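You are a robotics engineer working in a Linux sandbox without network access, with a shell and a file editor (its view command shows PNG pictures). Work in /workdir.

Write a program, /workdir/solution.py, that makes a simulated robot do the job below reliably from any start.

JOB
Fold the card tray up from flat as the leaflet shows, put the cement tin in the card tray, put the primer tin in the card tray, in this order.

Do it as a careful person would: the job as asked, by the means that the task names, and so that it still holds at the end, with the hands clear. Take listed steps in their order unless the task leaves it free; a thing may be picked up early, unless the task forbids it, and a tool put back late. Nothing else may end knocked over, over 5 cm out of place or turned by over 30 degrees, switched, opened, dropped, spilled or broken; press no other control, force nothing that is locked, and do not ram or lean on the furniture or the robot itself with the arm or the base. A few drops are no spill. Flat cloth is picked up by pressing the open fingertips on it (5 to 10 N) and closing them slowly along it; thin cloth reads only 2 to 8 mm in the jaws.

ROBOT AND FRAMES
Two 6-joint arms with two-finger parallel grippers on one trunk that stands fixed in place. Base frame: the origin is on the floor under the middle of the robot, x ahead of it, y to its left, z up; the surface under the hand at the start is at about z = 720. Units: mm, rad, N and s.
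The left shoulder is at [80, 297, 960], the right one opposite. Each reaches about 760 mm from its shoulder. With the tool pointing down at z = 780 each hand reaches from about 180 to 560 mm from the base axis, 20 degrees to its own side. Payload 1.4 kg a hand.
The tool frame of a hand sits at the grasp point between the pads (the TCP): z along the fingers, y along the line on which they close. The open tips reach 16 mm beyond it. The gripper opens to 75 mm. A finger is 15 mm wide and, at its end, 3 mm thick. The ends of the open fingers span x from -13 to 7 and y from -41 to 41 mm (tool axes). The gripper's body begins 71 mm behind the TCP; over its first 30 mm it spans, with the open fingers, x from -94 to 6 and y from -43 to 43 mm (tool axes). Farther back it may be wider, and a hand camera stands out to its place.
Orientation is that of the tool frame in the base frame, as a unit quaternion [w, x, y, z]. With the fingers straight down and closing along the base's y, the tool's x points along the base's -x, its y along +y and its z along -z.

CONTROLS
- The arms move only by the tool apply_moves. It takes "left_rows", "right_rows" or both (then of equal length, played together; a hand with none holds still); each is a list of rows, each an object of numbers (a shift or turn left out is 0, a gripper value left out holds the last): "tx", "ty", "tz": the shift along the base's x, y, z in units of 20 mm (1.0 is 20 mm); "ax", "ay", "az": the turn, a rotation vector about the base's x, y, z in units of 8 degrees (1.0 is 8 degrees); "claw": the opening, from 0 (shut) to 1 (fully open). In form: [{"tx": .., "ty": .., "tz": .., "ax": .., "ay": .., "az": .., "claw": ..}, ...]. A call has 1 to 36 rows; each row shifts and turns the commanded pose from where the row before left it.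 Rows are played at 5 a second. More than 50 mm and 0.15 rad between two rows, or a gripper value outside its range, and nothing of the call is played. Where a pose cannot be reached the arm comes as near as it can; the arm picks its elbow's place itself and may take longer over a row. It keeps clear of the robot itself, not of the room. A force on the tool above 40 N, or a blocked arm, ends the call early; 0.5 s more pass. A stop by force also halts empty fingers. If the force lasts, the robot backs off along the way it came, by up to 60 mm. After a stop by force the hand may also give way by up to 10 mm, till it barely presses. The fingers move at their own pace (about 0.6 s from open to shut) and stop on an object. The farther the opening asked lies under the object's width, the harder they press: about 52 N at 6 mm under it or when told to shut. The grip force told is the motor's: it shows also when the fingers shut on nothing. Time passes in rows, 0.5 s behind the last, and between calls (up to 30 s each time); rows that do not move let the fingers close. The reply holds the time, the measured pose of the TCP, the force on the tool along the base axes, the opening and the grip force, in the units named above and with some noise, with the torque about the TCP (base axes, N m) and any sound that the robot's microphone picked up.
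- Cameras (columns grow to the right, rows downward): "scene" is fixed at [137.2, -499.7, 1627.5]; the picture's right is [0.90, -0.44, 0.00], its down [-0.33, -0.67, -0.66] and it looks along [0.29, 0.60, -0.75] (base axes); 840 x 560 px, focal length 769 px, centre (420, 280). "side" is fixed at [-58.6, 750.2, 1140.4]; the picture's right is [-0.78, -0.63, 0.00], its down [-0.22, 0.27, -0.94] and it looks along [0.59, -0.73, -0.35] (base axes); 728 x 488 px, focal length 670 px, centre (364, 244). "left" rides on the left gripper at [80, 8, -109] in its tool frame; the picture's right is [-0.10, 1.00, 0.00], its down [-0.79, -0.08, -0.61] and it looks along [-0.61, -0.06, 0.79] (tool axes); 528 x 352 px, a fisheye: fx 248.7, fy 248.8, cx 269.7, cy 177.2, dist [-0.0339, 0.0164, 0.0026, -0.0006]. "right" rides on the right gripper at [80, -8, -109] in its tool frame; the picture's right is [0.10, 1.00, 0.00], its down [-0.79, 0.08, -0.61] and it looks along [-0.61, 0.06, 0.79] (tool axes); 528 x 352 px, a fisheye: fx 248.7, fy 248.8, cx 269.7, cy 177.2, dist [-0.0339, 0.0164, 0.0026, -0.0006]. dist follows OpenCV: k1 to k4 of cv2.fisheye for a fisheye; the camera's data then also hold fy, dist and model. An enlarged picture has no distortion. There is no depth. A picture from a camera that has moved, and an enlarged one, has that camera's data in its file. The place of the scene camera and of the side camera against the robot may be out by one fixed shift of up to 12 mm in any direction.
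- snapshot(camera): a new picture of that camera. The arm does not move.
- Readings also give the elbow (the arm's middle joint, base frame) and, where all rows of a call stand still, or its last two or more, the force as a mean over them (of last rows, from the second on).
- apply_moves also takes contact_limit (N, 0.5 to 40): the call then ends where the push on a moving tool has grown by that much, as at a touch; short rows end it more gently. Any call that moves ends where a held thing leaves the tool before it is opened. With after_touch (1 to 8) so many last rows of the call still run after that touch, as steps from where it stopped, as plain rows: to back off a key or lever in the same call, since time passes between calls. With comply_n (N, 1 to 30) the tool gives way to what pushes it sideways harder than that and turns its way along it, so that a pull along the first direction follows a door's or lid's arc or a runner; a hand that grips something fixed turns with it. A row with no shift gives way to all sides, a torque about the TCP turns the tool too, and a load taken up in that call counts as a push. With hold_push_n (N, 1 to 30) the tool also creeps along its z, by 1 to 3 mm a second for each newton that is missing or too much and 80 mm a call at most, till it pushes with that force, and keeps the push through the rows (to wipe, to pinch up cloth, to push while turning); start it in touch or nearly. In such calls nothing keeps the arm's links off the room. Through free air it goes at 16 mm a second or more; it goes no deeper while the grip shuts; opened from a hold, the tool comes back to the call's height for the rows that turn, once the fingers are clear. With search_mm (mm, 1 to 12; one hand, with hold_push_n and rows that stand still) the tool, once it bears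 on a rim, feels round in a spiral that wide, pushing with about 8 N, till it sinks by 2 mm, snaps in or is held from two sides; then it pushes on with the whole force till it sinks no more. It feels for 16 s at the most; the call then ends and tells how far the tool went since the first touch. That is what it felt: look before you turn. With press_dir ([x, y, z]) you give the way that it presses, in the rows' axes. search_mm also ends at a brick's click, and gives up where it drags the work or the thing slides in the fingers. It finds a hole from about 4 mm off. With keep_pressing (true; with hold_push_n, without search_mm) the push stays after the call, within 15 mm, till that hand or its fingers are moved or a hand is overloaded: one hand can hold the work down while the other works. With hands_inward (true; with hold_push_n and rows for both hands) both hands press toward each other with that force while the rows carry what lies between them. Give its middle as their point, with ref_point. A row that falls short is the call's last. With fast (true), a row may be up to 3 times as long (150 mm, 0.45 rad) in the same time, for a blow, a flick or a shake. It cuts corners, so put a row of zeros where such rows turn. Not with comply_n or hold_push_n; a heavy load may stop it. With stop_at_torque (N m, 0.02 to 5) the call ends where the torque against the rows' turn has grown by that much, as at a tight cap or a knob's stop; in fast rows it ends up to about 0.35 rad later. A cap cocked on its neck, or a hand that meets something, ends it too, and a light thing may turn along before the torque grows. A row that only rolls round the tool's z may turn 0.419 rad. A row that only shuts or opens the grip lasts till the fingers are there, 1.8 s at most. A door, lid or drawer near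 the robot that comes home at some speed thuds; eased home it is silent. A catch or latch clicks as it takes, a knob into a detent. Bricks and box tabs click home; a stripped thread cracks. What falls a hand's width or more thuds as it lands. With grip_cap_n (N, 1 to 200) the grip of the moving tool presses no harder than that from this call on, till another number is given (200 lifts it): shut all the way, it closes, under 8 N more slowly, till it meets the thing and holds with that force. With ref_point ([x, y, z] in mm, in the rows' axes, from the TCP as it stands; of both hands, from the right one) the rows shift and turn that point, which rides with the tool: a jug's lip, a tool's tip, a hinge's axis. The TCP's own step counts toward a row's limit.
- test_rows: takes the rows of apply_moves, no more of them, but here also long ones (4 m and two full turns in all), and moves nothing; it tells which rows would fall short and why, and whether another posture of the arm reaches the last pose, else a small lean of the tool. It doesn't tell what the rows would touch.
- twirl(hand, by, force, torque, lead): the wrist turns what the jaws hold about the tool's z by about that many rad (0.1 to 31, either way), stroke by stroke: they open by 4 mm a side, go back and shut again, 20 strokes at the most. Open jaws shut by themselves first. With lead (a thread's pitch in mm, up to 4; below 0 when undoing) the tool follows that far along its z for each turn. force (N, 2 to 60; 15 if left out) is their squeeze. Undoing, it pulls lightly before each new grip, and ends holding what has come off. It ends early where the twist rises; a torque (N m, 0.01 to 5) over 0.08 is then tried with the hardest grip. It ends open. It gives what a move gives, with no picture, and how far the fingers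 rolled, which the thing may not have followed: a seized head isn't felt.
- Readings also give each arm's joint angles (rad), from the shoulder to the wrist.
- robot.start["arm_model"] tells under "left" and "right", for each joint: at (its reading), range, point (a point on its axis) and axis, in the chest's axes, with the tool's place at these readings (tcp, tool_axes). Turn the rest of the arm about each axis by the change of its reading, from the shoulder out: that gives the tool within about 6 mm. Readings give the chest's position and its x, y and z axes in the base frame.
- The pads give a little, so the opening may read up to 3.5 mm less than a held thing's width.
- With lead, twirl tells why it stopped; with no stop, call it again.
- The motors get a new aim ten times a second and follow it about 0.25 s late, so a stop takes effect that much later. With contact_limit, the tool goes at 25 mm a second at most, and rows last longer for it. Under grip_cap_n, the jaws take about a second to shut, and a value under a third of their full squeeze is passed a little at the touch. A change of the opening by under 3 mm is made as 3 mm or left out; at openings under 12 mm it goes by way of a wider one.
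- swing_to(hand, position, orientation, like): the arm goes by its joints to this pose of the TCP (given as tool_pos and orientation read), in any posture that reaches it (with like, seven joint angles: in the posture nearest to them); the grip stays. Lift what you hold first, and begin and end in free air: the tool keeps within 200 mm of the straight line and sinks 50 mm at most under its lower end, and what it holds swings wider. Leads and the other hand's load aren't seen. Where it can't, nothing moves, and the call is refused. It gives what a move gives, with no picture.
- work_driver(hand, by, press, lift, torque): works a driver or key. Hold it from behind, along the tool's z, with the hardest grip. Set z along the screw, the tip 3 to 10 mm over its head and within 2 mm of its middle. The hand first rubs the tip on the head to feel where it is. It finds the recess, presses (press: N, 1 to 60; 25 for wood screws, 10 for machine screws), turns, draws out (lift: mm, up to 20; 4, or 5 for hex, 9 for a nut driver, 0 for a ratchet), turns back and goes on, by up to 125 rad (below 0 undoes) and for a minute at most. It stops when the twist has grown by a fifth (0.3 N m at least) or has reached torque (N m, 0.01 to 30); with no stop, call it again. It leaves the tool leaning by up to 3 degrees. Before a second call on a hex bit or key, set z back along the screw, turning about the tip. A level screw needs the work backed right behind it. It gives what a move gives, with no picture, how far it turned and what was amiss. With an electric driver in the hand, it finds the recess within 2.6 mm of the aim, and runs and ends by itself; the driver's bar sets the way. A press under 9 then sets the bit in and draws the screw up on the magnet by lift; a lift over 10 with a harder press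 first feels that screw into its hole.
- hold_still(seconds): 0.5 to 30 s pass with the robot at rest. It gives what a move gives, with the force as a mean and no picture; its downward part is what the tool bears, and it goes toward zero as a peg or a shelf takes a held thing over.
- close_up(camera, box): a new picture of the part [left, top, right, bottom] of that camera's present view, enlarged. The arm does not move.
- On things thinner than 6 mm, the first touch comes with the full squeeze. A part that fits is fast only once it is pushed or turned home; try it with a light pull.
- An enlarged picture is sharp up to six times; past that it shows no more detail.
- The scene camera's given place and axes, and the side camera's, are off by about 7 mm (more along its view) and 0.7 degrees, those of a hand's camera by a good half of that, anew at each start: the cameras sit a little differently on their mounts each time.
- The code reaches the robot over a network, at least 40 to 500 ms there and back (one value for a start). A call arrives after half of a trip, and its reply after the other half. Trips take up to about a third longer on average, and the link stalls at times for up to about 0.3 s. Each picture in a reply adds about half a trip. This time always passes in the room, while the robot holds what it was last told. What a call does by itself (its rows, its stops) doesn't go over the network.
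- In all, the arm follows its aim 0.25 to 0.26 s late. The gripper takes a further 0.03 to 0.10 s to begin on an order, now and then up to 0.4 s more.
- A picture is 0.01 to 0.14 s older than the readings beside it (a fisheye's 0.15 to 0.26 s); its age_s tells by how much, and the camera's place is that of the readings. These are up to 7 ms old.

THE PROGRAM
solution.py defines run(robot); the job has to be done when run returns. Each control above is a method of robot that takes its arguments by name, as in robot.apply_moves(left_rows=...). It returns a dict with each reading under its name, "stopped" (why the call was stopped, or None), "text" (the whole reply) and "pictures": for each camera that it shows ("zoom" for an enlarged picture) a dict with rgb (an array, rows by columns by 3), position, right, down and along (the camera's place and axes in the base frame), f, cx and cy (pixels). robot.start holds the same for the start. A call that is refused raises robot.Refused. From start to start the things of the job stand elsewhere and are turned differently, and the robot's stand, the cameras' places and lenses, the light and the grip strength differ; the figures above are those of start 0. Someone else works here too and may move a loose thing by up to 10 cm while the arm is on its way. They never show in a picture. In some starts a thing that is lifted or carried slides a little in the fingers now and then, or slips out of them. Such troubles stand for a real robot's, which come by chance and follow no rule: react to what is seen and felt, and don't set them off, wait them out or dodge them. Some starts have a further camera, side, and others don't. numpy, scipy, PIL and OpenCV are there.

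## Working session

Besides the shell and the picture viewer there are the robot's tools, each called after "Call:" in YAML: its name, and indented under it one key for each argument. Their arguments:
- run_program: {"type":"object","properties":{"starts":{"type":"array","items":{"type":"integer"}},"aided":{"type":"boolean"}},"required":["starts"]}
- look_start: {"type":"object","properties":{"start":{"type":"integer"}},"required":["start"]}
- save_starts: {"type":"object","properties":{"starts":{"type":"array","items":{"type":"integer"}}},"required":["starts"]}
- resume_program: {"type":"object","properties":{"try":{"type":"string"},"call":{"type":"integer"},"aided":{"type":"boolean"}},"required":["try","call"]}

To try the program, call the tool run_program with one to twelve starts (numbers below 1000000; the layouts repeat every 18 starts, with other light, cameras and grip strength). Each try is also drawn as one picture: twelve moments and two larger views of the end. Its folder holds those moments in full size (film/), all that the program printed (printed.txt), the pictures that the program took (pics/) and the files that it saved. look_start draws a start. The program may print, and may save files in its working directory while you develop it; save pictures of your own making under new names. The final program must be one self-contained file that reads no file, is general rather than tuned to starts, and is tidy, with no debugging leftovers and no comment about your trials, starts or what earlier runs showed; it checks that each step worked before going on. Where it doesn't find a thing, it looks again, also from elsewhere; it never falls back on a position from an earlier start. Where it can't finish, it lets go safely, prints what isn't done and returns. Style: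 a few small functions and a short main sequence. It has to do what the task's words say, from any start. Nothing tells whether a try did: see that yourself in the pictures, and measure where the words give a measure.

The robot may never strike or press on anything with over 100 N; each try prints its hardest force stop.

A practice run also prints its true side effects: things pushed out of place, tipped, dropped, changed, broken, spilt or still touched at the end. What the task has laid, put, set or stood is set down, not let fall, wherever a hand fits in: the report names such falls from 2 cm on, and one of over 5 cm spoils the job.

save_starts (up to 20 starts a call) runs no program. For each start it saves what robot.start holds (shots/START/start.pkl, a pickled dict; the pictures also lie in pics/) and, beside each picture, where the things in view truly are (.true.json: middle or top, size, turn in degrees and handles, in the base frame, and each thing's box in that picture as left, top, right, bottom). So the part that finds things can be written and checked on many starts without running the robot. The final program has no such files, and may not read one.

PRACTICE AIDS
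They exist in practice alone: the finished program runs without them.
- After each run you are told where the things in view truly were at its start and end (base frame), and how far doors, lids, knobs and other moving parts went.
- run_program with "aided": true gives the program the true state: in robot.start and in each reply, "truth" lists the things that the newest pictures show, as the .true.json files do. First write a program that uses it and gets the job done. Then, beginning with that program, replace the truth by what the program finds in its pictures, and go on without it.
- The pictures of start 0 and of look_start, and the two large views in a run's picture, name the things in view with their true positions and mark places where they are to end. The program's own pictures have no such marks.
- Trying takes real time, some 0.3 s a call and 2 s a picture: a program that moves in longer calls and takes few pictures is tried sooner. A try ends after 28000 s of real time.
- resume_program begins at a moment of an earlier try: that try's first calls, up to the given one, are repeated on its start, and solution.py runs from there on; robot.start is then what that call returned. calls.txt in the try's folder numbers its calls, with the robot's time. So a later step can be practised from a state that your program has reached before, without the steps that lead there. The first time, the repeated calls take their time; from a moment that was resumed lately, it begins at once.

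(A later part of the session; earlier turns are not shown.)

```bash
cd /workdir; cat dev/mk.sh dev/lib.py dev/kin.py dev/vis.py
```

```text
#!/bin/bash
# mk.sh experiment.py [checkpoint.pkl]
cd /workdir; cat dev/lib.py dev/kin.py dev/vis.py dev/world.py dev/dbg.py dev/act.py $1 > solution.py
if [ -n "$2" ]; then echo "CK = '$(base64 -w0 $2)'" >> solution.py; fi
python3 -m py_compile solution.py; date
import pickle
import numpy as np
import cv2
from scipy.spatial.transform import Rotation as Rot, Slerp
np.set_printoptions(precision=1, suppress=True, linewidth=200)
DOWN = np.diag([-1.0, 1.0, -1.0])
def rot(axis, deg):
    a = np.asarray(axis, float)
    return Rot.from_rotvec(a / np.linalg.norm(a) * np.radians(deg)).as_matrix()
X, Y, Z = np.eye(3)
def qmat(q):
    return Rot.from_quat([q[1], q[2], q[3], q[0]]).as_matrix()
def rv(R):
    return np.degrees(Rot.from_matrix(R).as_rotvec())
def aim(z, x):
    z = np.asarray(z, float) / np.linalg.norm(z); x = np.asarray(x, float); x = x - z * (x @ z); x /= np.linalg.norm(x)
    return np.stack([x, np.cross(z, x), z], 1)
class Chain:
    """Forward and inverse kinematics of one arm."""
    def __init__(self, start, hand):
        m = start['arm_model'][hand]
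        use = [0, 1, 3, 4, 5, 6]
        chest = np.array(start['chest position'])
        self.use = use
        self.at = np.array(m['at'])[use]
        self.limits = np.array(m['range'])[use]
        self.points = np.array(m['point'])[use] + chest
        self.axes = np.array(m['axis'])[use]
        self.axes /= np.linalg.norm(self.axes, axis=1)[:, None]
        self.tcp = np.array(m['tcp']) + chest
        self.tool = Rot.from_matrix(np.array(m['tool_axes']).T).as_matrix()
    def forward(self, q):
        turns = Rot.from_rotvec(self.axes * (q - self.at)[:, None]).as_matrix()
        R, t, axes, points = np.eye(3), np.zeros(3), [], []
        for turn, axis, point in zip(turns, self.axes, self.points):
            axes.append(R @ axis); points.append(R @ point + t)
            R, t = R @ turn, R @ (point - turn @ point) + t
        return R @ self.tcp + t, R @ self.tool, np.array(axes), np.array(points)
    def inverse(self, p, R, q=None, offset=0.0, margin=0.03):
        if q is None:
            q = self.at.copy()
        for _ in range(60):
            p0, R0, axes, points = self.forward(q)
            e = np.r_[(p - p0) / 200, Rot.from_matrix(R @ R0.T).as_rotvec()]
            if np.abs(e).max() < 2e-4:
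                return q
            J = np.r_[np.cross(axes, p0 - points).T / 200, axes.T]
            dq = np.linalg.solve(J.T @ J + 2e-4 * np.eye(6), J.T @ e)
            q = np.clip(q + dq * min(1, 0.4 / np.abs(dq).max()), self.limits[:, 0] + offset + margin, self.limits[:, 1] + offset - margin)
        return None
TABLE, CARD = 720.0, 2.5
def pose(R=np.eye(3), p=(0, 0, 0)):
    T = np.eye(4); T[:3, :3] = R; T[:3, 3] = p
    return T
def apply(T, P):
    return np.asarray(P, float) @ T[:3, :3].T + T[:3, 3]
def nudge(x):
    return pose(Rot.from_rotvec(np.radians(x[3:6])).as_matrix(), x[:3])
def about(point, axis, deg):
    R = rot(axis, deg)
    return pose(R, point - R @ point)
def make_panels():
    """name: (parent, point on the hinge, hinge axis, outline, which sides of the outline are cut)"""
    out = {'floor': (None, None, None, [(108.3, -51.5), (108.3, 51.5), (-108.3, 51.5), (-108.3, -51.5)], [])}
    for s in (1, -1):
        out['wall', s] = ('floor', (0, 51.5 * s), s * X, [(104.8, 51.5 * s), (104.8, 99.8 * s), (-104.8, 99.8 * s), (-104.8, 51.5 * s)], [1])
    for e in (1, -1):
        for s in (1, -1):
            ear = np.array([(104.8, 54.8), (147.5, 54.8), (151.5, 58.6), (151.5, 81.3), (127, 96.2), (104.8, 97.6)]) * (e, s)
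            out['ear', e, s] = (('wall', s), (104.8 * e, 0), -e * Y, ear, [0, 1, 2, 3, 4])
        for name, parent, u0, u1, v0, v1, cut in (('outer', 'floor', 108.3, 156.3, 53, 53, [0, 2]),
                                                   ('top', ('outer', e), 156.3, 163, 48.8, 48.4, [0, 2])):
            out[name, e] = (parent, (u0 * e, 0), -e * Y, [(u0 * e, -v0), (u1 * e, -v1), (u1 * e, v1), (u0 * e, v0)], cut)
        inner = np.array([(163, -48.4), (208, -45.8), (208, -10), (211, -8), (211, 8), (208, 10), (208, 45.8), (163, 48.4)]) * (e, 1)
        out['inner', e] = (('top', e), (163 * e, 0), -e * Y, inner, [0, 1, 5, 6])
    return out
PANELS = make_panels()
HINGES = [n for n in PANELS if n != 'floor']
def panel_poses(place, angle, lift=(0, 0, 0)):
    """Pose of each panel; a panel's own frame is that of the flat blank, z = 0 in the middle of the card."""
    T = {'floor': pose(rot(Z, place[2]), (place[0], place[1], TABLE + CARD / 2)) @ nudge(np.r_[0, 0, lift, 0])}
    for n in HINGES:
        parent, point, axis = PANELS[n][:3]
        T[n] = T[parent] @ about(np.array([*point, 0.0]), axis, angle.get(n, 0.0))
    return T
def make_rim(spacing=4.0):
    rim = {}
    for n, (_, _, _, poly, cut) in PANELS.items():
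        poly = np.array(poly, float); pts = []
        for i in cut:
            a, b = poly[i], poly[(i + 1) % len(poly)]
            length = np.linalg.norm(b - a); t = (b - a) / length
            out = np.array([t[1], -t[0]]); out *= np.sign(out @ (a - poly.mean(0)))
            k = max(1, int(length / spacing))
            pts += [[*(a + (b - a) * f), 0, *t, 0, *out, 0] for f in (np.arange(k) + 0.5) / k]
        if pts: rim[n] = np.array(pts).reshape(-1, 3, 3)
    return rim
RIM = make_rim()
class View:
    """A picture with its lens, and the camera's pose in the base frame."""
    def __init__(self, pic):
        self.pic = pic
        self.T = pose(Rot.from_matrix(np.stack([pic['right'], pic['down'], pic['along']], 1)).as_matrix(), pic['position'])
        self.rgb = cv2.GaussianBlur(pic['rgb'].astype(np.float32), (0, 0), 0.7)
        r, g, b = self.rgb.transpose(2, 0, 1)
        self.light = self.rgb.max(2)
        self.chroma = np.minimum(r, g * 1.15) - b
        self.yellow = self.chroma / (self.light + 12)
    def pixels(self, P, T=None):
        T = self.T if T is None else T
        x, y, z = np.moveaxis((np.asarray(P, float) - T[:3, 3]) @ T[:3, :3], -1, 0)
        pic = self.pic
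        if pic.get('model') == 'fisheye':
            r = np.hypot(x, y) + 1e-9
            t = np.arctan2(r, z)
            s = t * np.polyval([*pic['dist'][::-1], 1], t * t) / r
            return np.stack([pic['cx'] + pic['f'] * x * s, pic['cy'] + pic['fy'] * y * s], -1)
        z = np.maximum(z, 1e-3)
        return np.stack([pic['cx'] + pic['f'] * x / z, pic['cy'] + pic['f'] * y / z], -1) - 0.5
    def sample(self, image, uv, outside=0.0):
        uv = np.clip(uv, -9, 9999).astype(np.float32)
        return cv2.remap(image, uv[..., 0], uv[..., 1], cv2.INTER_LINEAR, borderValue=outside)
def edge_search(view, image, uv, normal, reach):
    """Along each normal, where the image falls most steeply: (offset in pixels, size of the fall)."""
    steps = np.arange(-reach - 1.5, reach + 1.6, 0.5)
    line = view.sample(image, uv[:, None] + normal[:, None] * steps[:, None], np.nan)
    fall = np.nan_to_num(line[:, :-4] - line[:, 4:]); steps = steps[2:-2]
    best = (fall * np.exp(-0.5 * (steps / (reach + 1)) ** 2))[:, 1:-1].argmax(1) + 1
    a, b, c = (fall[np.arange(len(uv)), best + k] for k in (-1, 0, 1))
    return steps[best] + 0.5 * np.clip(0.5 * (a - c) / np.minimum(a - 2 * b + c, -1e-6), -1, 1), b
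def unit(v):
    v = np.asarray(v, float)
    return v / (np.linalg.norm(v, axis=-1, keepdims=True) + 1e-12)
def image_normals(view, T, P, tangent, outward):
    uv = view.pixels(P, T)
    t = unit(view.pixels(P + tangent, T) - uv)
    n = np.stack([t[:, 1], -t[:, 0]], 1)
    return uv, n * np.sign(((view.pixels(P + outward, T) - uv) * n).sum(1))[:, None]
def hits(eye, P, poses, skip):
    """For each sight line through P: the nearest other panel's distance, as a share of the distance to P."""
    nearest = np.full(len(P), np.inf)
    for n, T in poses.items():
        if n == skip: continue
        inv = np.linalg.inv(T); o, d = apply(inv, eye), (P - eye) @ inv[:3, :3].T
        s = -o[2] / np.where(np.abs(d[:, 2]) < 1e-9, 1e-9, d[:, 2])
        q = o[:2] + d[:, :2] * s[:, None]
        poly = HULLS[n]
        inside = (q @ poly[:, :2].T + poly[:, 2] < 0.5).all(1) & (s > 0)
        nearest = np.where(inside, np.minimum(nearest, s), nearest)
    return nearest
from scipy.spatial import ConvexHull
HULLS = {n: ConvexHull(np.array(p[3], float)).equations for n, p in PANELS.items()}
def rim_matches(view, T, poses, reach):
    """Pairs of a visible point of the card's cut rim and the edge that the picture shows for it."""
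    eye, found = T[:3, 3], []
    for n, rim in RIM.items():
        R = poses[n][:3, :3]
        local = rim[:, 0] + Z * np.sign((eye - poses[n][:3, 3]) @ R[:, 2]) * CARD / 2
        P, tangent, outward = apply(poses[n], local), rim[:, 1] @ R.T, rim[:, 2] @ R.T
        sight = unit(eye - P); far = np.linalg.norm(eye - P, axis=1); px = far / view.pic['f']
        cut = CARD * (sight * outward).sum(1) / px
        ok = (np.abs(sight @ R[:, 2]) > 0.15) & (hits(eye, P, poses, n) > 1 - 1.5 / far) & ((eye - P) @ T[:3, 2] < -0.3 * far)
        ok &= (cut > 1.5) | np.isinf(hits(eye, P + outward * np.maximum(2.5 * px, 3)[:, None], poses, n))
        if not ok.any(): continue
        uv, normal = image_normals(view, T, P[ok], tangent[ok], outward[ok])
        offset, fall = edge_search(view, view.chroma, uv, normal, reach)
        edge = uv + normal * offset[:, None]
        inner = view.sample(view.yellow, (edge - 2.5 * normal)[None])[0]
        chroma = view.sample(view.chroma, (edge - 2.5 * normal)[None])[0]
        beyond = view.sample(view.light, (edge + normal * (np.maximum(cut[ok], 0) + 3.5)[:, None])[None])[0]
        good = (inner > 0.4) & (fall > 0.2 * chroma) & (beyond > 0.45 * view.sample(view.light, (edge - 2.5 * normal)[None])[0])
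        found.append((n, local[ok][good], edge[good], normal[good], int(ok.sum())))
    return found
def solve(residual, x, sigma, x0, scale, rounds=3):
    """Robust Gauss-Newton with a Gaussian prior (x0, sigma); parameters with sigma 0 stay."""
    free = np.flatnonzero(sigma > 0); x = x.copy()
    for _ in range(rounds):
        r = residual(x)
        J = np.stack([(residual(x + 0.01 * np.eye(len(x))[i]) - r) / 0.01 for i in free], 1)
        w = 1 / (1 + (r / scale) ** 2) / max(scale, 1) ** 2
        H = J.T @ (J * w[:, None]) + np.diag(sigma[free] ** -2.0)
        x[free] -= np.linalg.solve(H, J.T @ (w * r) + (x - x0)[free] / sigma[free] ** 2)
    return x
def fit_card(views, place, angle, place_sigma, angle_sigma, view_sigma, reaches=(12, 8, 5, 3, 2)):
    """Fit the card's place, its hinge angles and the cameras' poses to the edges in the views."""
    x0 = np.r_[place, [angle.get(n, 0.0) for n in HINGES], np.zeros(6 * len(views))]
    sigma = np.r_[place_sigma, [angle_sigma.get(n, 0.0) for n in HINGES], np.ravel(view_sigma)].astype(float)
    k = 3 + len(HINGES)
    def unpack(x):
        return panel_poses(x[:3], dict(zip(HINGES, x[3:k]))), [v.T @ nudge(d) for v, d in zip(views, x[k:].reshape(-1, 6))]
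    x = x0.copy()
    for reach in reaches:
        poses, cams = unpack(x)
        matches = [rim_matches(v, T, poses, reach) for v, T in zip(views, cams)]
        def residual(x):
            poses, cams = unpack(x); out = [np.zeros(1)]
            for v, T, m in zip(views, cams, matches):
                if m:
                    P = np.concatenate([apply(poses[n], local) for n, local, *_ in m])
                    out.append(((v.pixels(P, T) - np.concatenate([a[2] for a in m])) * np.concatenate([a[3] for a in m])).sum(1))
            return np.concatenate(out)
        x = solve(residual, x, sigma, x0, reach / 3, 2)
    r = residual(x)[1:]
    return dict(place=x[:3], angle=dict(zip(HINGES, x[3:k])), cams=unpack(x)[1], good=int((np.abs(r) < 1.2).sum()), rms=float(np.median(np.abs(r))) if len(r) else 9,
                seen=sum(a[4] for m in matches for a in m), matches=matches)
def table_grid(x0, x1, y0, y1, step, z=TABLE + CARD):
    gx, gy = np.meshgrid(np.arange(x0, x1, step), np.arange(y0, y1, step))
    return np.stack([gx, gy, np.full(gx.shape, z)], -1)
def find_blank(views, step=5.0):
    """Rough place (x, y, turn) of the flat blank, and how well it fits."""
    grid = table_grid(0, 950, -500, 850, step)
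    score = np.zeros(grid.shape[:2], np.float32)
    for v in views:
        uv = v.pixels(grid)
        yellow, light = v.sample(v.yellow, uv), v.sample(v.light, uv)
        front = (grid - v.T[:3, 3]) @ v.T[:3, 2] > 0.35 * np.linalg.norm(grid - v.T[:3, 3], axis=-1)
        score += np.where(yellow > 0.45, 1, -1) * (light > 75) * front
    best, half = (-np.inf,), int(235 / step)
    for turn in range(0, 180, 3):
        shape = np.zeros((2 * half + 1,) * 2, np.uint8)
        for p in PANELS.values():
            cv2.fillPoly(shape, [np.round(np.array(p[3]) @ rot(Z, turn)[:2, :2].T / step + half).astype(np.int32)], 1)
        kernel = 2.0 * shape.astype(np.float32) - cv2.dilate(shape, np.ones((7, 7)))
        _, top, _, (i, j) = cv2.minMaxLoc(cv2.filter2D(score, -1, kernel, borderType=cv2.BORDER_CONSTANT))
        best = max(best, (top / np.abs(kernel).sum(), grid[j, i, 0], grid[j, i, 1], turn))
    return np.array(best[1:]), best[0]
def draw(view, T, fit, k=0, scale=2):
    im = cv2.resize(view.pic['rgb'][..., ::-1], None, fx=scale, fy=scale, interpolation=cv2.INTER_CUBIC)
    poses = fit['poses'] if 'poses' in fit else panel_poses(fit['place'], fit['angle'])
    for n, p in PANELS.items():
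        q = np.c_[np.array(p[3], float), np.full(len(p[3]), CARD / 2)]
        q = np.concatenate([np.linspace(a, b, 8) for a, b in zip(q, np.roll(q, -1, 0))])
        cv2.polylines(im, [np.round(np.clip(((view.pixels(apply(poses[n], q), T) + 0.5) * scale - 0.5), -1e4, 1e4) * 8).astype('i4')], True, (255, 0, 0), 1, cv2.LINE_AA, 3)
    if 'matches' in fit:
        for m in fit['matches'][k]:
            for e in m[2]: cv2.circle(im, tuple(np.round((e + 0.5) * scale - 0.5).astype(int).tolist()), 1, (0, 0, 255), -1)
    return im
def finger_outline(opening):
    """Points, tangents and outward directions of the fingers' silhouette, in tool axes."""
    w = opening / 2 + 0.57
    parts = [((6.1, w + 2.9, 13), (6.1, w + 5.0, 0), 6, Y), ((6.1, w + 5.0, 0), (6.1, w + 8.3, -15), 6, Y),
             ((6.1, w + 8.3, -15), (6.1, w + 19.1, -40), 8, Y), ((-9.5, w, 13), (-33, w, -20), 14, -Y),
             ((6.1, w + 0.9, 15.3), (6.1, w + 1.9, 15.3), 4, Z)]
    rows = [np.array([np.add(a, np.subtract(b, a) * f), unit(np.subtract(b, a)), out]) * (1, side, 1)
            for side in (1, -1) for a, b, n, out in parts for f in (np.arange(n) + 0.5) / n]
    return np.array(rows).transpose(1, 0, 2)
def fit_mount(view, tool, opening):
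    """The hand camera's true pose in tool axes, from where it sees the open fingers."""
    mount, x = np.linalg.inv(tool) @ view.T, np.zeros(6)
    P, tangent, outward = finger_outline(opening)
    for reach in (14, 10, 6, 3, 2):
        uv, normal = image_normals(view, mount @ nudge(x), P, tangent, outward)
        offset, fall = edge_search(view, -view.light, uv, normal, reach)
        edge = uv + normal * offset[:, None]
        def residual(x):
            return ((view.pixels(P, mount @ nudge(x)) - edge) * normal).sum(1)[fall > 15]
        x = solve(residual, x, np.array([3, 3, 4.5, 0.2, 0.2, 0.2]), np.zeros(6), reach / 3)
    return mount @ nudge(x), np.mean(np.abs(residual(x)) < 0.8) * np.mean(fall > 15)
def find_edge(view, T, near):
    """The counter's front edge before the point near: a frame on it, with x into the counter, and the edge's contrast."""
    best = (-np.inf, None)
    for turn in np.arange(-8, 8.1, 0.25):
        frame = pose(rot(Z, turn), (near[0], near[1], TABLE))
        grid = table_grid(-300, -60, -180, 181, 1.0, 0)[::10]
        light = np.log(view.sample(view.light, view.pixels(apply(frame, grid), T), np.nan) + 10)
        step = np.nan_to_num(light[:, 6:] - light[:, :-6]) + np.nan_to_num(light[:, 4:-2] - light[:, 2:-4])
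        score = np.percentile(step, 35, axis=0)
        if score.max() > best[0]:
            best = (score.max(), frame @ pose(p=(grid[0, score.argmax() + 3, 0], 0, 0)))
    return best[1], best[0]
```

```bash
cd /workdir; cat dev/world.py dev/dbg.py
```

```text
PLACE, LIFT, ANGLES = slice(0, 3), slice(3, 6), slice(6, 18)
ERROR = {'left': slice(18, 27), 'right': slice(27, 36), 'scene': slice(36, 42), 'side': slice(42, 48)}
STIFFNESS = np.array([80, 80, 80, 10, 10, 10.0])
ARM_SIGMA = np.array([1.0, 1.5, 1.5, 4, 3, 3, 12, 12, 8])
class Hand:
    """One arm. Poses given to it and returned by it are true poses of the fingertips' middle."""
    def __init__(self, world, name):
        self.world, self.name = world, name
        self.chain = Chain(world.robot.start, name)
        self.mount = None
        self.seen_at = self.joints()
        self.aim = self.read()
    def get(self, key):
        return self.world.reply[f'{self.name}_{key}']
    def joints(self):
        return np.array(self.get('joint angles'))[self.chain.use]
    def read(self):
        return pose(qmat(self.get('orientation')), self.get('tool_pos'))
    def correction(self, q, error):
        p0, R0 = self.chain.forward(q)[:2]
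        p, R = self.chain.forward(q + np.radians(error[:6]))[:2]
        return pose(R, p + error[6:]) @ np.linalg.inv(pose(R0, p0))
    def tip(self):
        return self.correction(self.joints(), self.world.x[ERROR[self.name]]) @ self.read() @ TIP
    def command_for(self, tip, q=None, load=(0, 0, 0), at=(0, 0, 0)):
        """The command under which the fingertips come to tip while their point at exerts the force load."""
        error = self.world.x[ERROR[self.name]]; offset = np.radians(error[:6])
        T = tip @ np.linalg.inv(TIP)
        q = self.chain.inverse(T[:3, 3] - error[6:], T[:3, :3], (self.joints() if q is None else q) + offset, offset)
        if q is None:
            return None, None
        axes, points = self.chain.forward(q)[2:]
        give = np.cross(axes, apply(tip, at) - error[6:] - points) @ load / 1000 / STIFFNESS
        p, R = self.chain.forward(q - offset + give)[:2]
        return pose(R, p), q - offset
    def steps(self, T, step, deg):
        shift, turn = T[:3, 3] - self.aim[:3, 3], rv(T[:3, :3] @ self.aim[:3, :3].T)
        n = int(max(1, np.ceil(np.linalg.norm(shift) / step), np.ceil(np.linalg.norm(turn) / deg)))
        self.aim = T
        return [dict(zip(('tx', 'ty', 'tz', 'ax', 'ay', 'az'), (np.r_[shift / 20, turn / 8] / n).tolist())) for _ in range(n)]
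    def rows(self, tips, claw=None, step=25, deg=7, load=(0, 0, 0), at=(0, 0, 0)):
        rows, q = [], None
        for tip in tips:
            T, q = self.command_for(tip, q, load, at)
            if T is None:
                raise Trouble(f'the {self.name} hand cannot reach {tip[:3, 3].round()}')
            rows += self.steps(T, step, deg)
        if claw is not None:
            rows[0]['claw'] = claw / 75
        return rows
    def play(self, rows, **options):
        for i in range(0, len(rows), 36):
            reply = self.world.call('apply_moves', **{self.name + '_rows': rows[i:i + 36]}, **options)
            if reply['stopped'] or 'out of reach' in reply['text']:
                self.aim = self.read()
                return False
        return True
    def move(self, *tips, claw=None, step=25, deg=7, rest=0, load=(0, 0, 0), at=(0, 0, 0), **options):
        return self.play(self.rows(tips, claw, step, deg, load, at) + [{}] * rest, **options)
    def travel(self, tip, claw=None, rest=0):
        """Go to tip with all joints turning evenly."""
        goal = self.command_for(tip)[1]
        if goal is None:
            raise Trouble(f'the {self.name} hand cannot reach {tip[:3, 3].round()}')
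        rows, q = [], self.joints()
        for step in np.linspace(q, goal, 2 + int(np.abs(goal - q).max() / 0.1))[1:]:
            p, R = self.chain.forward(step)[:2]
            rows += self.steps(pose(R, p), 40, 8.4)
        if claw is not None:
            rows[0]['claw'] = claw / 75
        return self.play(rows + [{}] * rest)
    def settle(self, tip, tries=2, within=1.0):
        """Go to tip in free air, making up for the sag and friction of the joints."""
        self.move(tip, step=15, rest=1)
        for _ in range(tries):
            want, self.aim = self.aim, self.read()
            if np.linalg.norm(apply(want, TIP[:3, 3]) - apply(self.aim, TIP[:3, 3])) < within:
                self.aim = want
                break
            self.play(self.steps(want, 10, 5) + [{}])
    def grip(self, opening, cap=200, rest=2):
        return self.play([{'claw': opening / 75}] + [{}] * rest, grip_cap_n=cap)
TIP = pose(p=(0, 0, 16))
class Trouble(Exception):
    pass
class World:
    """What is known of the card and of the errors of the arms and cameras: a mean x and a covariance."""
    def __init__(self, robot):
        self.robot, self.reply = robot, robot.start
        self.lenses = {c: {k: v for k, v in p.items() if k != 'rgb'} for c, p in robot.start['pictures'].items()}
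        self.x = np.zeros(48)
        self.cov = np.diag(np.r_[30, 30, 10, np.full(15, 0.01), ARM_SIGMA, ARM_SIGMA, [8, 8, 8, 0.5, 0.5, 0.5] * 2] ** 2)
        self.hands = {h: Hand(self, h) for h in ('left', 'right')}
        self.fixed = [c for c in ('scene', 'side') if c in robot.start['pictures']]
        for h, hand in self.hands.items():
            hand.mount, quality = fit_mount(View(robot.start['pictures'][h]), hand.read(), hand.get('opening'))
    def call(self, control, **arguments):
        reply = getattr(self.robot, control)(**arguments)
        if 'left_tool_pos' in reply:
            self.reply = reply
        self.n = getattr(self, 'n', 0) + 1
        if control not in ('snapshot', 'close_up'):
            with open('log.txt', 'a') as f:
                for h in ('left', 'right'):
                    if h + '_rows' in arguments:
                        rows = arguments[h + '_rows']
                        d = np.sum([[r.get(k, 0) for k in ('tx', 'ty', 'tz', 'ax', 'ay', 'az')] for r in rows], 0) * [20, 20, 20, 8, 8, 8]
                        t = self.hands[h].tip()
                        print(self.n, h[0], len(rows), d, [round(r['claw'] * 75) for r in rows if 'claw' in r], {k[:6]: v for k, v in arguments.items() if 'rows' not in k and k != 'press_dir'}, '->', t[:3, 3], (t[:3, 2] * 57.3).round(), 'F', np.round(reply[h + '_wrist_force']), 'o', reply[h + '_opening'], reply[h + '_gripper_force'], (reply['stopped'] or '')[:60], file=f)
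        if reply['stopped']: print('  STOP', reply['stopped'][:150])
        for l in reply['text'].split('\n'):
            if not l.startswith(('stops so', 'time', 'left_', 'right_', 'chest', 'left joints', 'right joints', 'truth', 'stopped')) and control != 'snapshot' and control != 'close_up': print('  NOTE', l[:200])
        if 'truth' in reply and reply['truth']: self.truth = {t['name']: t for t in reply['truth']}
        return reply
    def frame(self):
        return pose(rot(Z, self.x[2]), (self.x[0], self.x[1], TABLE))
    def poses(self, x=None):
        x = self.x if x is None else x
        return panel_poses(x[PLACE], dict(zip(HINGES, x[ANGLES])), x[LIFT])
    def camera(self, name, view, x):
        if name in self.hands:
            hand = self.hands[name]
            return hand.correction(hand.joints(), x[ERROR[name]]) @ hand.read() @ hand.mount
        return view.T @ nudge(x[ERROR[name]])
    def forget(self, index, sigma, value=None):
        index = np.arange(48)[index]
        if value is not None: self.x[index] = value
        self.cov[index, :] = self.cov[:, index] = 0
        self.cov[index, index] = np.square(sigma)
    def expect(self, hinge, angle, sigma):
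        self.forget([6 + HINGES.index(hinge)], sigma, angle)
    def angle(self, hinge):
        return self.x[6 + HINGES.index(hinge)]
    def flip(self):
        """Name the card's parts as seen from its other side."""
        order = np.arange(48)
        order[ANGLES] = [6 + HINGES.index((n[0], *(-k for k in n[1:]))) for n in HINGES]
        self.x, self.cov = self.x[order], self.cov[np.ix_(order, order)]
        self.x[2] = (self.x[2] + 270) % 360 - 90
    def loosen(self, shift, turn):
        self.cov[PLACE, PLACE] += np.diag(np.square([shift, shift, turn]))
    def update(self, views, reaches=(12, 8, 5, 3, 2)):
        """Fit everything to the card's edges in these views; returns the share of the edges that fit."""
        for name, hand in self.hands.items():
            if name in views:
                moved = min(1.0, 0.1 + np.linalg.norm(hand.joints() - hand.seen_at))
                self.cov[ERROR[name], ERROR[name]] += np.diag(np.r_[[0.2] * 6, [1.0] * 3] ** 2) * moved
                hand.seen_at = hand.joints()
        x, information = self.x.copy(), np.linalg.inv(self.cov)
        for reach in reaches:
            blocks = {}
            for name, view in views.items():
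                found = rim_matches(view, self.camera(name, view, x), self.poses(x), reach)
                if found: blocks[name] = found
            for _ in range(2):
                H, g, errors = information.copy(), information @ (x - self.x), []
                steps = [self.poses(x + 0.01 * np.eye(48)[i]) for i in range(18)]
                now = self.poses(x)
                for name, found in blocks.items():
                    view, T = views[name], self.camera(name, views[name], x)
                    edge, normal = (np.concatenate([m[k] for m in found]) for k in (2, 3))
                    def miss(poses, T):
                        return ((view.pixels(np.concatenate([apply(poses[m[0]], m[1]) for m in found]), T) - edge) * normal).sum(1)
                    r = miss(now, T); J = np.zeros((len(r), 48))
                    for i in range(18):
                        J[:, i] = (miss(steps[i], T) - r) / 0.01
                    for i in range(48)[ERROR[name]]:
                        J[:, i] = (miss(now, self.camera(name, view, x + 0.01 * np.eye(48)[i])) - r) / 0.01
                    w = 1 / (1 + (r / (reach / 3)) ** 2) / max(reach / 3, 1.2) ** 2
                    H += J.T @ (J * w[:, None]); g += J.T @ (w * r); errors.append(r)
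                x = x - np.linalg.solve(H, g)
        self.x, self.cov = x, np.linalg.inv(H)
        self.blocks = blocks
        self.quality = {n: (int((np.abs(r) < 1.2).sum()), sum(m[4] for m in blocks[n])) for n, r in zip(blocks, errors)}
        return self.quality
    def look(self, *cameras, tag=None, **options):
        views = {c: View(self.call('snapshot', camera=c)['pictures'][c]) for c in cameras}
        q = self.update(views, **options)
        if tag:
            for c, v in views.items():
                cv2.imwrite(f'{tag}_{c}.jpg', draw(v, self.camera(c, v, self.x), dict(poses=self.poses(), matches=[self.blocks.get(c, [])]), scale=2 if c in self.hands else 1))
        return q
    def begin(self):
        views = {c: View(p) for c, p in self.robot.start['pictures'].items()}
        place, score = find_blank([views[c] for c in self.fixed])
        self.x[PLACE] = place
        self.update({c: views[c] for c in self.fixed})
        return self.update({'left': views['left']}, (30, 20, 12, 8, 5, 3, 2))
def zoom(w, cam, P, half, name):
    v = View(dict(w.lenses[cam], rgb=np.zeros((int(w.lenses[cam]['cy'] * 2), int(w.lenses[cam]['cx'] * 2), 3), 'u1'))); T = w.camera(cam, v, w.x)
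    c = v.pixels(P, T); s = half * v.pic['f'] / np.linalg.norm(np.asarray(P) - T[:3, 3]); H, W = v.light.shape
    r = w.call('close_up', camera=cam, box=[float(max(0, c[0] - 1.5 * s)), float(max(0, c[1] - s)), float(min(W, c[0] + 1.5 * s)), float(min(H, c[1] + s))])
    cv2.imwrite(name + '.jpg', r['pictures']['zoom']['rgb'][..., ::-1])
def report(w, tag, *hands):
    T = getattr(w, 'truth', {})
    s = ' '.join(''.join(a[0] for a in n.split()[2:]) + '=%d' % t['now'] for n, t in sorted(T.items()) if 'now' in t and abs(t['now']) > 3)
    t = T.get('card tray', {})
    line = f"{tag} {np.array(t.get('centre', [0])).astype(int)} {t.get('yaw')} t{t.get('tilt')} {s}"
    for h in hands:
        tip = np.linalg.inv(w.frame()) @ h.tip()
        line += f" | {h.name[0]} {tip[:3, 3]} z{(tip[:3, 2] * 57.3).round()} F{np.array(h.get('wrist_force')).round()} o{h.get('opening')}"
    print(line)
def checkpoint(w, name):
    d = {k: v for k, v in w.__dict__.items() if k not in ('robot', 'reply', 'hands', 'blocks')}
    hands = {h: {k: (v.__dict__ if k == 'chain' else v) for k, v in a.__dict__.items() if k != 'world'} for h, a in w.hands.items()}
    pickle.dump((d, hands), open(f'ck_{name}.pkl', 'wb')); print('checkpoint', name, w.n)
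def restore(robot):
    import base64
    d, hands = pickle.loads(base64.b64decode(CK))
    w = World.__new__(World); w.__dict__.update(d); w.robot = robot; w.hands = {}; w.n = 0
    for h, a in hands.items():
        hand = w.hands[h] = Hand.__new__(Hand); hand.__dict__.update(a); hand.world = w
        hand.chain = Chain.__new__(Chain); hand.chain.__dict__.update(a['chain'])
    w.reply = robot.start; w.n = d['n']
    return w
def est(w, tag=''):
    print(tag, 'est', w.x[:3], ' '.join(f"{n[0][0]}{''.join('+' if k > 0 else '-' for k in n[1:])}={w.angle(n):.0f}" for n in HINGES if abs(w.angle(n)) > 1), getattr(w, 'quality', ''))
def see(w, tag, *hands):
    w.call('snapshot', camera='scene'); report(w, tag, *hands)
```

```bash
cd /workdir; cat dev/act.py dev/e14.py dev/e15.py dev/e17.py
```

```text
def between(A, B, f):
    """The pose a share f of the way from A to B."""
    R = Rot.from_rotvec(np.radians(rv(B[:3, :3] @ A[:3, :3].T)) * f).as_matrix() @ A[:3, :3]
    return pose(R, A[:3, 3] + f * (B[:3, 3] - A[:3, 3]))
def up(T, h):
    return pose(p=(0, 0, h)) @ T
def flat(x, y, turn):
    return pose(rot(Z, turn), (x, y, TABLE))
def reachable(hand, tips):
    q = None
    for T in tips:
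        q = hand.command_for(T, q)[1]
        if q is None: return False
    return True
def drag(w, hand, goal, spots):
    """Slide the card to the frame goal with the open fingertips pressed on it."""
    start = w.frame(); goal = between(start, goal, 1.35)
    for spot in spots:
        if reachable(hand, [between(start, goal, f) @ spot for f in np.linspace(0, 1, 5)] + [up(start @ spot, 60), up(goal @ spot, 60)]): break
    else: raise Trouble('no spot')
    hand.move(up(start @ spot, 60), claw=75, rest=2); w.look(hand.name)
    start = w.frame()
    spot = up(spot, CARD)
    hand.settle(up(start @ spot, 5), tries=1)
    push = np.array([0, 0, -10.0])
    hand.move(start @ spot, load=push / 5, step=4)
    hand.move(start @ spot, load=push, step=8)
    way = unit((goal @ spot)[:3, 3] - (start @ spot)[:3, 3])
    hand.move(*[between(start, goal, f) @ spot for f in np.linspace(0, 1, 7)[1:]], step=10, deg=4, rest=2, load=push + 5 * way)
    now = hand.tip() @ np.linalg.inv(spot)
    hand.move(now @ spot, load=push, step=10)
    hand.move(up(now @ spot, 5), up(now @ spot, 70), rest=2)
    now = between(start, now, 1 / 1.35)
    w.x[PLACE] = *now[:2, 3], w.x[2] + rv(now[:3, :3] @ start[:3, :3].T)[2]
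    print('dragged', w.x[:3], 'goal', goal[:2, 3])
    w.loosen(10, 4); w.look(hand.name, tag='drag', reaches=(30, 20, 12, 8, 5, 3, 2))
FRONT, BACK = ('wall', 1), ('wall', -1)
def wall_at(frame, angle):
    return up(frame, CARD / 2) @ about(np.array([0, 51.5, 0]), X, angle)
def on_wall(u, height, lean):
    """Fingertips across the front wall, in that panel's frame."""
    return pose(aim(-Y, -X) @ rot(Y, lean), (u, 51.5 + height, 0))
def pinch_overhang(w, hand, u=70, slope=38):
    """Take the front wall, which lies over the counter's edge, by its faces. Returns the grip."""
    def jaws(below=0.0, back=0.0):
        R = (wall_at(w.frame(), slope) @ on_wall(u, 0, 10))[:3, :3]
        return pose(R, apply(w.frame(), (u, 50.5, 10.5))) @ pose(p=(0, below, -back))
    hand.travel(wall_at(w.frame(), 90) @ on_wall(u, 100, 10), claw=75)
    hand.move(wall_at(w.frame(), 60) @ on_wall(u, 90, 10), jaws(12, 60), rest=2)
    w.look(hand.name, tag='pinch0')
    hand.move(jaws(12, 5), step=15)
    hand.settle(jaws(4))
    hand.move(jaws(), step=5)
    hand.grip(0, 60)
    w.x[:2] = apply(w.frame(), (0, -13, 0))[:2]
    w.expect(FRONT, slope - 2, 4); w.loosen(6, 2); w.forget(LIFT, (3, 2, 0.5), (1, 1, 0))
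    w.look(hand.name, tag='pinch1', reaches=WIDE)
    held = apply(np.linalg.inv(w.poses()[FRONT]), hand.tip()[:3, 3])
    w.forget(LIFT, 0.01, 0)
    print('held', held - (0, 51.5, 0), hand.get('opening'), hand.get('gripper_force'))
    return on_wall(held[0], held[1] - 51.5, 10)
def take(w, hand, target, opening=40):
    """Bring the open fingers down over a standing panel, and shut them on it. target() is the fingertips' pose."""
    hand.travel(target() @ pose(p=(0, 0, -65)), claw=opening, rest=2)
    w.look(hand.name)
    hand.move(target() @ pose(p=(0, 0, -10)), step=15)
    hand.settle(target(), tries=1)
    hand.grip(0, 60)
def take_wall(w, hand, u, lean):
    grip = on_wall(u, 17, lean)
    take(w, hand, lambda: wall_at(w.frame(), w.angle(FRONT)) @ grip)
    return grip
def shift_tray(w, hand, x, y, turn):
    rest = w.angle(FRONT)
    grip = take_wall(w, hand, 0, 0)
    carry(w, hand, grip, [(x, y, turn, rest + 3)])
    let_go(hand); w.loosen(6, 3); w.expect(FRONT, rest, 3)
def carry(w, hand, grip, stations, press=0.0):
    """Lead the held front wall through stations (x, y, turn, angle of the wall)."""
    now, tips = np.r_[w.x[PLACE], w.angle(FRONT)], []
    for station in np.array(stations, float):
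        n = int(max(1, np.abs(station - now)[2:].max() / 7))
        tips += [wall_at(flat(*s[:3]), s[3]) @ grip for s in np.linspace(now, station, n + 1)[1:]]
        now = station
    ok = hand.move(*tips, step=15, deg=7.9, rest=1, load=(0, 0, -press))
    frame = hand.tip() @ np.linalg.inv(wall_at(np.eye(4), now[3]) @ grip)
    w.x[PLACE] = *frame[:2, 3], now[2]
    w.expect(FRONT, now[3], 3)
    return ok
def let_go(hand, opening=36):
    tip = hand.tip()
    hand.play(hand.rows([tip], claw=opening / 2) + [{}] * 2 + hand.rows([tip @ pose(p=(0, 0, -20))], claw=opening, step=10)
              + hand.rows([up(tip @ pose(p=(0, 0, -50)), 25)]))
WIDE = (30, 20, 12, 8, 5, 3, 2)
def view_pose(w, e, u=130):
    return w.frame() @ pose(aim(-Z, -e * X), (e * u, 0, 100))
def inspect(w, hand, e, tag=None, u=130):
    hand.travel(view_pose(w, e, u), claw=75, rest=2)
    return w.look(hand.name, tag=tag, reaches=WIDE)
def fold_ear(w, hand, e, s, most=158):
    ear, wall = ('ear', e, s), ('wall', s)
    grip = pose(aim(-s * Y, -s * e * X) @ rot(Y, 0 if s > 0 else -20), (e * (104.8 + (31 if s > 0 else 36)), s * (51.5 + 17), 0))
    def at(lean, angle):
        return panel_poses(w.x[PLACE], {wall: lean, ear: angle})[ear] @ grip
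    rest, angle = w.angle(wall), w.angle(ear)
    lean = rest if s > 0 else 86
    take(w, hand, lambda: at(lean, angle)); report(w, 'ear grip', hand)
    rows = []
    for a in np.linspace(angle, most, 16)[1:]:
        rows += hand.rows([at(np.interp(a - angle, (0, 40), (lean, 88)), a)], deg=7.9, load=(0, 0, -np.interp(a, (0, 90), (3, 10))))
    hand.play(rows + [{}]); see(w, 'ear max', hand)
    hand.move(*[at(np.interp(a, (88, 110), (lean, 88)), a) for a in np.linspace(most, 88, 8)[1:]], deg=7.9, rest=1, load=(0, 0, -2))
    let_go(hand, 30)
    w.expect(ear, 84, 12); w.expect(wall, rest, 4); w.loosen(6, 4)
def survey(w):
    L = w.hands['left']
    L.move(pose(DOWN, (290, 260, 900)), rest=2)
    v = View(w.call('snapshot', camera='left')['pictures']['left']); w.update({'left': v})
    E, sc = find_edge(v, w.camera('left', v, w.x), w.x[:2]); print('edge', E[:3, 3], sc, w.x[:3])
    w.edge = E[0, 3]
def to_edge(w, hand, spots):
    goal = flat(w.edge + 42, 480, 90)
    for _ in range(5):
        if abs(w.x[0] - goal[0, 3]) < 10 and abs(w.x[2] - 90) < 4 and abs(w.x[1] - 480) < 20: return
        drag(w, hand, goal, [pose(aim(-Z, Y), (0, v, 0)) for v in spots])
def at_flap(w, u, h, tilt, opening):
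    """The jaws along the tray, with the tip of the leading finger at (u, h)."""
    t = np.radians(tilt)
    return w.frame() @ pose(aim((-np.sin(t), 0, -np.cos(t)), Y), (u + opening / 2 * np.cos(t), 10, h - opening / 2 * np.sin(t)))
def hold(w, R, grip, tilt=0, press=0, angle=90):
    frame = w.frame() @ about(np.array([-108.3, 0, 0]), -Y, tilt)
    return R.move(wall_at(frame, angle) @ grip, step=8, deg=4, rest=1, load=(0, 0, -press))
def run(robot):
    w = World(robot); w.begin(); L = w.hands['left']
    survey(w); e = w.edge; x2 = max(390, e + 70)
    to_edge(w, L, (0, 30, 60))
    g = pinch_overhang(w, L); report(w, 'pinched', L)
    carry(w, L, g, [(e + 70, 480, 90, 45)], 1)
    carry(w, L, g, [(*w.x[:3], 112)], 5)
    carry(w, L, g, [(*w.x[:3], 85), (e + 20, 440, 45, 85), (e + 10, 380, 0, 85), (e + 63, 400, -45, 90)], 2)
    carry(w, L, g, [(*w.x[:3], 154)], 10); see(w, 'f152', L)
    carry(w, L, g, [(*w.x[:3], 84)], 1)
    carry(w, L, g, [(e + 42, 480, -90, 84)], 0)
    let_go(L); w.loosen(6, 3); w.expect(FRONT, 78, 8); w.flip()
    inspect(w, L, -1, 'A', 60); report(w, 'released', L); est(w)
    to_edge(w, L, (15, 30, 60)); checkpoint(w, 'A')
    g = pinch_overhang(w, L); report(w, 'pinched', L)
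    carry(w, L, g, [(e + 70, 480, 90, 45)], 1)
    carry(w, L, g, [(*w.x[:3], 110)], 5)
    carry(w, L, g, [(*w.x[:3], 85), (e + 70, 300, 90, 85)], 2)
    carry(w, L, g, [(*w.x[:3], 128)], 8); see(w, 'f128', L)
    carry(w, L, g, [(*w.x[:3], 85), (x2, 380, 82, 72)], 1)
    let_go(L); w.loosen(6, 3); w.expect(FRONT, 68, 8)
    inspect(w, L, -1, 'B'); report(w, 'released', L); est(w); checkpoint(w, 'B')
    for end in (-1, 1):
        for s in (-1, 1):
            fold_ear(w, L, end, s); inspect(w, L, end, f'ear{end}{s}'); report(w, 'ear', L); est(w)
        if end < 0:
            shift_tray(w, L, x2, 240, 98); inspect(w, L, 1); report(w, 'shifted', L)
    checkpoint(w, 'ears')
def run(robot):
    w = restore(robot); L, R = w.hands['left'], w.hands['right']
    L.travel(at_flap(w, 250, 70, 50, 0), claw=0)
    grip = on_wall(-50, 17, -30)
    R.travel(up(wall_at(w.frame(), 80) @ grip, 110), claw=45, rest=2); w.look('right', tag='R0', reaches=WIDE); est(w)
    take(w, R, lambda: wall_at(w.frame(), 75) @ grip); report(w, 'held', R)
    hold(w, R, grip, 0, 4); w.expect(FRONT, 90, 3); w.loosen(3, 2); w.look('right', tag='R1'); est(w); report(w, 'up', R)
    hold(w, R, grip, 10, 2); see(w, 'tilted', R)
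    L.move(at_flap(w, 222, 12, 50, 0), step=12); L.settle(at_flap(w, 183, 10, 50, 0), tries=1); L.move(at_flap(w, 178, 24, 50, 0), step=8)
    hold(w, R, grip, 0, 3); hold(w, R, grip, 0, 12); see(w, 'under', L, R); checkpoint(w, 'under')
    bias = np.zeros(3)
    for u, h, tilt, o, fu, fh in ((168, 45, 50, 10, -1, 1), (150, 64, 50, 25, -1.5, 0.7), (122, 76, 50, 38, -2, 0), (90, 72, 50, 38, -3.5, -1),
                                  (77, 58, 33, 38, -3.5, -2.5), (73, 36, 15, 38, -4, -2), (80, 14, 0, 30, -3, -1)):
        goal = at_flap(w, u, h, tilt, o)
        L.move(pose(p=bias) @ goal, claw=o, step=8, deg=5, rest=1, load=w.frame()[:3, :3] @ (fu, 0, fh))
        miss = goal[:3, 3] - L.tip()[:3, 3]; bias += 0.7 * miss
        see(w, f'{u},{h} miss {miss @ w.frame()[:3, :3]}')
    L.move(pose(p=bias) @ at_flap(w, 100, 12, 0, 10), claw=0, step=5, rest=4, grip_cap_n=20); see(w, 'closed', L, R)
    let_go(L, 30); see(w, 'open', L, R)
def run(robot):
    w = restore(robot); L, R = w.hands['left'], w.hands['right']
    for k in range(10):
        L.move(at_flap(w, 100, 14, 0, 10), claw=0, step=5, rest=4, grip_cap_n=25, load=(0, 0, -6)); see(w, 'closed %.1f' % L.get('opening'))
        L.move(at_flap(w, 88, 14, 0, 22), claw=22, step=5, rest=2, load=(0, 0, -6))
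        if k % 3 == 0: see(w, 'eased', L)
```

```bash
cd /workdir; ls runs/026_start17 runs/027_start17 runs/028_start17 runs/027_start17/film runs/027_start17/pics | head -120; cat runs/027_start17/printed.txt; cat runs/028_start17/printed.txt; cat dev/m.py
```

```text
runs/026_start17:
A_left.jpg
B_left.jpg
calls.txt
ck_A.pkl
ck_B.pkl
ck_ears.pkl
drag_left.jpg
ear-1-1_left.jpg
ear-11_left.jpg
ear1-1_left.jpg
ear11_left.jpg
film
film.png
log.txt
pics
pinch0_left.jpg
pinch1_left.jpg
printed.txt
solution.py

runs/027_start17:
R0_right.jpg
R1_right.jpg
calls.txt
ck_under.pkl
film
film.png
log.txt
pics
printed.txt
solution.py

runs/027_start17/film:
00_0s.png
01_27s.png
02_47s.png
03_71s.png
04_100s.png
05_131s.png
06_173s.png
07_208s.png
08_253s.png
09_267s.png
10_272s.png
11_280s.png

runs/027_start17/pics:
136_left.json
136_left.png
140_right.json
140_right.png
142_right.json
142_right.png
149_right.json
149_right.png
151_scene.json
151_scene.png
158_scene.json
158_scene.png
160_scene.json
160_scene.png
162_scene.json
162_scene.png
164_scene.json
164_scene.png
166_scene.json
166_scene.png
168_scene.json
168_scene.png
170_scene.json
170_scene.png
172_scene.json
172_scene.png
174_scene.json
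174_scene.png
176_scene.json
176_scene.png

runs/028_start17:
calls.txt
ck_down.pkl
film
film.png
log.txt
pics
printed.txt
solution.py
z0.jpg
z1.jpg
z2.jpg
z3.jpg
 est [407.4 224.4 106.3] w+=68 w-=76 e++=83 e+-=79 e-+=80 e--=83 {'right': (126, 212)}
held [411.0, 223.0, 722.0] 106.0 t0 bw=73 fw=74 lbe=78 lfe=80 rbe=80 rfe=76 | r [-47.7  50.8  20.7] z[ 29. -13. -48.] F[1. 0. 1.] o2.1
 est [412.7 229.4 107. ] w+=88 w-=76 e++=83 e+-=78 e-+=80 e--=82 {'right': (108, 144)}
up [410.0, 225.0, 721.0] 106.0 t0 bw=88 fw=74 lbe=78 lfe=80 rbe=80 rfe=76 | r [-51.1  51.6  21.1] z[ 29.  -1. -49.] F[-1. -0.  4.] o2.1
tilted [410.0, 224.0, 737.0] 106.0 t8 bw=90 fw=74 lbe=78 lfe=80 low=8 rbe=80 rfe=76 | r [-55.1  49.3  29. ] z[ 36.  -0. -45.] F[0. 1. 4.] o2.1
under [411.0, 225.0, 721.0] 106.0 t0 bw=90 fw=74 lbe=78 lfe=80 low=1 rbe=80 rfe=76 riw=8 row=18 rwt=9 | l [180.5   9.3  23. ] z[-43.  -1. -37.] F[ 1.  1. -0.] o0.0 | r [-51.1  52.1  18.9] z[ 28.   0. -50.] F[-1. -3. 14.] o2.1
checkpoint under 129
168,45 miss [-1.3  0.7  2.9] [411.0, 225.0, 721.0] 106.0 t0 bw=90 fw=74 lbe=78 lfe=80 low=1 rbe=82 rfe=76 riw=10 row=28 rwt=12
150,64 miss [ 1.3 -0.2 -1.5] [411.0, 225.0, 721.0] 106.0 t0 bw=90 fw=74 lbe=78 lfe=80 low=1 rbe=86 rfe=76 riw=5 row=55 rwt=6
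122,76 miss [ 1.6 -1.3 -2.8] [411.0, 225.0, 721.0] 106.0 t0 bw=90 fw=72 lbe=78 lfe=80 low=1 rbe=88 rfe=84 riw=5 row=77 rwt=6
90,72 miss [-0.1  0.  -1.4] [411.0, 225.0, 721.0] 106.0 t0 bw=90 fw=72 lbe=78 lfe=80 low=1 rbe=90 rfe=92 riw=11 row=90 rwt=26
77,58 miss [ 1.7  0.6 -2.4] [411.0, 225.0, 721.0] 106.0 t0 bw=90 fw=72 lbe=78 lfe=80 low=1 rbe=90 rfe=98 riw=13 row=90 rwt=60
73,36 miss [ 3.5  0.8 -5.9] [411.0, 225.0, 721.0] 106.0 t0 bw=90 fw=72 lbe=78 lfe=80 low=1 rbe=91 rfe=99 riw=47 row=90 rwt=61
80,14 miss [  3.4   1.3 -11. ] [411.0, 225.0, 721.0] 106.0 t0 bw=90 fw=72 lbe=78 lfe=80 low=1 rbe=90 rfe=94 riw=93 row=90 rwt=49
closed [411.0, 225.0, 721.0] 106.0 t0 bw=90 fw=73 lbe=78 lfe=80 low=1 rbe=89 rfe=89 riw=112 row=89 rwt=44 | l [99.9  8.  20.6] z[ -2.  -0. -57.] F[-2. -2. 13.] o20.3 | r [-51.2  51.9  18.8] z[ 28.   0. -50.] F[-0. -1. 13.] o2.1
open [411.0, 225.0, 721.0] 106.0 t0 bw=90 fw=74 lbe=78 lfe=80 low=1 rbe=86 rfe=76 riw=60 row=51 rwt=31 | l [100.8   8.5  95.5] z[ -2.  -0. -57.] F[-1. -0. -2.] o30.4 | r [-51.2  52.   18.9] z[ 28.   0. -50.] F[-1. -2. 13.] o2.1
down [411.0, 225.0, 721.0] 106.0 t0 bw=90 fw=72 lbe=78 lfe=80 low=1 rbe=89 rfe=93 riw=94 row=90 rwt=48 | l [88.9  8.7 15.7] z[ -2.  -1. -57.] F[-4.  1.  6.] o35.9
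checkpoint down 137
closed [411.0, 225.0, 721.0] 106.0 t0 bw=90 fw=73 lbe=78 lfe=80 low=1 rbe=89 rfe=89 riw=123 row=90 rwt=55 | l [104.6   8.   12.5] z[  1.  -1. -57.] F[ 1.  0. 11.] o8.3
eased [411.0, 225.0, 721.0] 106.0 t0 bw=90 fw=74 lbe=78 lfe=80 low=1 rbe=89 rfe=89 riw=116 row=89 rwt=47 | l [99.9  8.1 11.1] z[ -1.  -1. -57.] F[ 0. -0.  8.] o19.5
closed [411.0, 225.0, 721.0] 106.0 t0 bw=90 fw=75 lbe=78 lfe=80 low=1 rbe=89 rfe=89 riw=123 row=90 rwt=55 | l [104.7   8.2   9.2] z[  0.  -1. -57.] F[ 1.  1. 10.] o8.3
eased [411.0, 225.0, 721.0] 106.0 t0 bw=90 fw=76 lbe=78 lfe=80 low=1 rbe=89 rfe=89 riw=121 row=90 rwt=45 | l [101.    8.7   5.9] z[ -1.  -1. -57.] F[ 1. -1.  4.] o17.4
closed [411.0, 225.0, 721.0] 106.0 t0 bw=90 fw=77 lbe=78 lfe=80 low=1 rbe=89 rfe=89 riw=122 row=90 rwt=56 | l [104.4   8.4   5.1] z[  0.  -1. -57.] F[ 0. -1.  5.] o8.3
eased [411.0, 225.0, 721.0] 106.0 t0 bw=90 fw=78 lbe=78 lfe=80 low=1 rbe=89 rfe=89 riw=118 row=90 rwt=49 | l [101.7   8.7   6.5] z[ -1.  -1. -57.] F[ 1. -2.  6.] o18.5
closed [411.0, 225.0, 722.0] 106.0 t0 bw=90 fw=79 lbe=78 lfe=80 low=1 rbe=89 rfe=89 riw=122 row=90 rwt=56 | l [105.1   8.5   5.2] z[  0.  -1. -57.] F[ 2. -0.  6.] o8.3
eased [411.0, 225.0, 721.0] 106.0 t0 bw=90 fw=79 lbe=78 lfe=80 low=1 rbe=89 rfe=89 riw=119 row=90 rwt=52 | l [103.9   8.4   3.7] z[ -0.  -1. -57.] F[ 0. -0.  3.] o18.5
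#!/usr/bin/env python3
"""montage: m.py out cols width files..."""
import sys
from PIL import Image, ImageDraw
out, cols, w = sys.argv[1], int(sys.argv[2]), int(sys.argv[3]); fs = sys.argv[4:]
h = w * 2 // 3
im = Image.new('RGB', (w * cols, h * ((len(fs) + cols - 1) // cols)))
for i, f in enumerate(fs):
    a = Image.open(f).convert('RGB'); s = min(w / a.width, h / a.height)
    a = a.resize((int(a.width * s), int(a.height * s)), Image.LANCZOS)
    ImageDraw.Draw(a).text((3, 3), f.split('/')[-1][:-4], fill=(255, 0, 255))
    im.paste(a, ((i % cols) * w, (i // cols) * h))
im.save(out)
```

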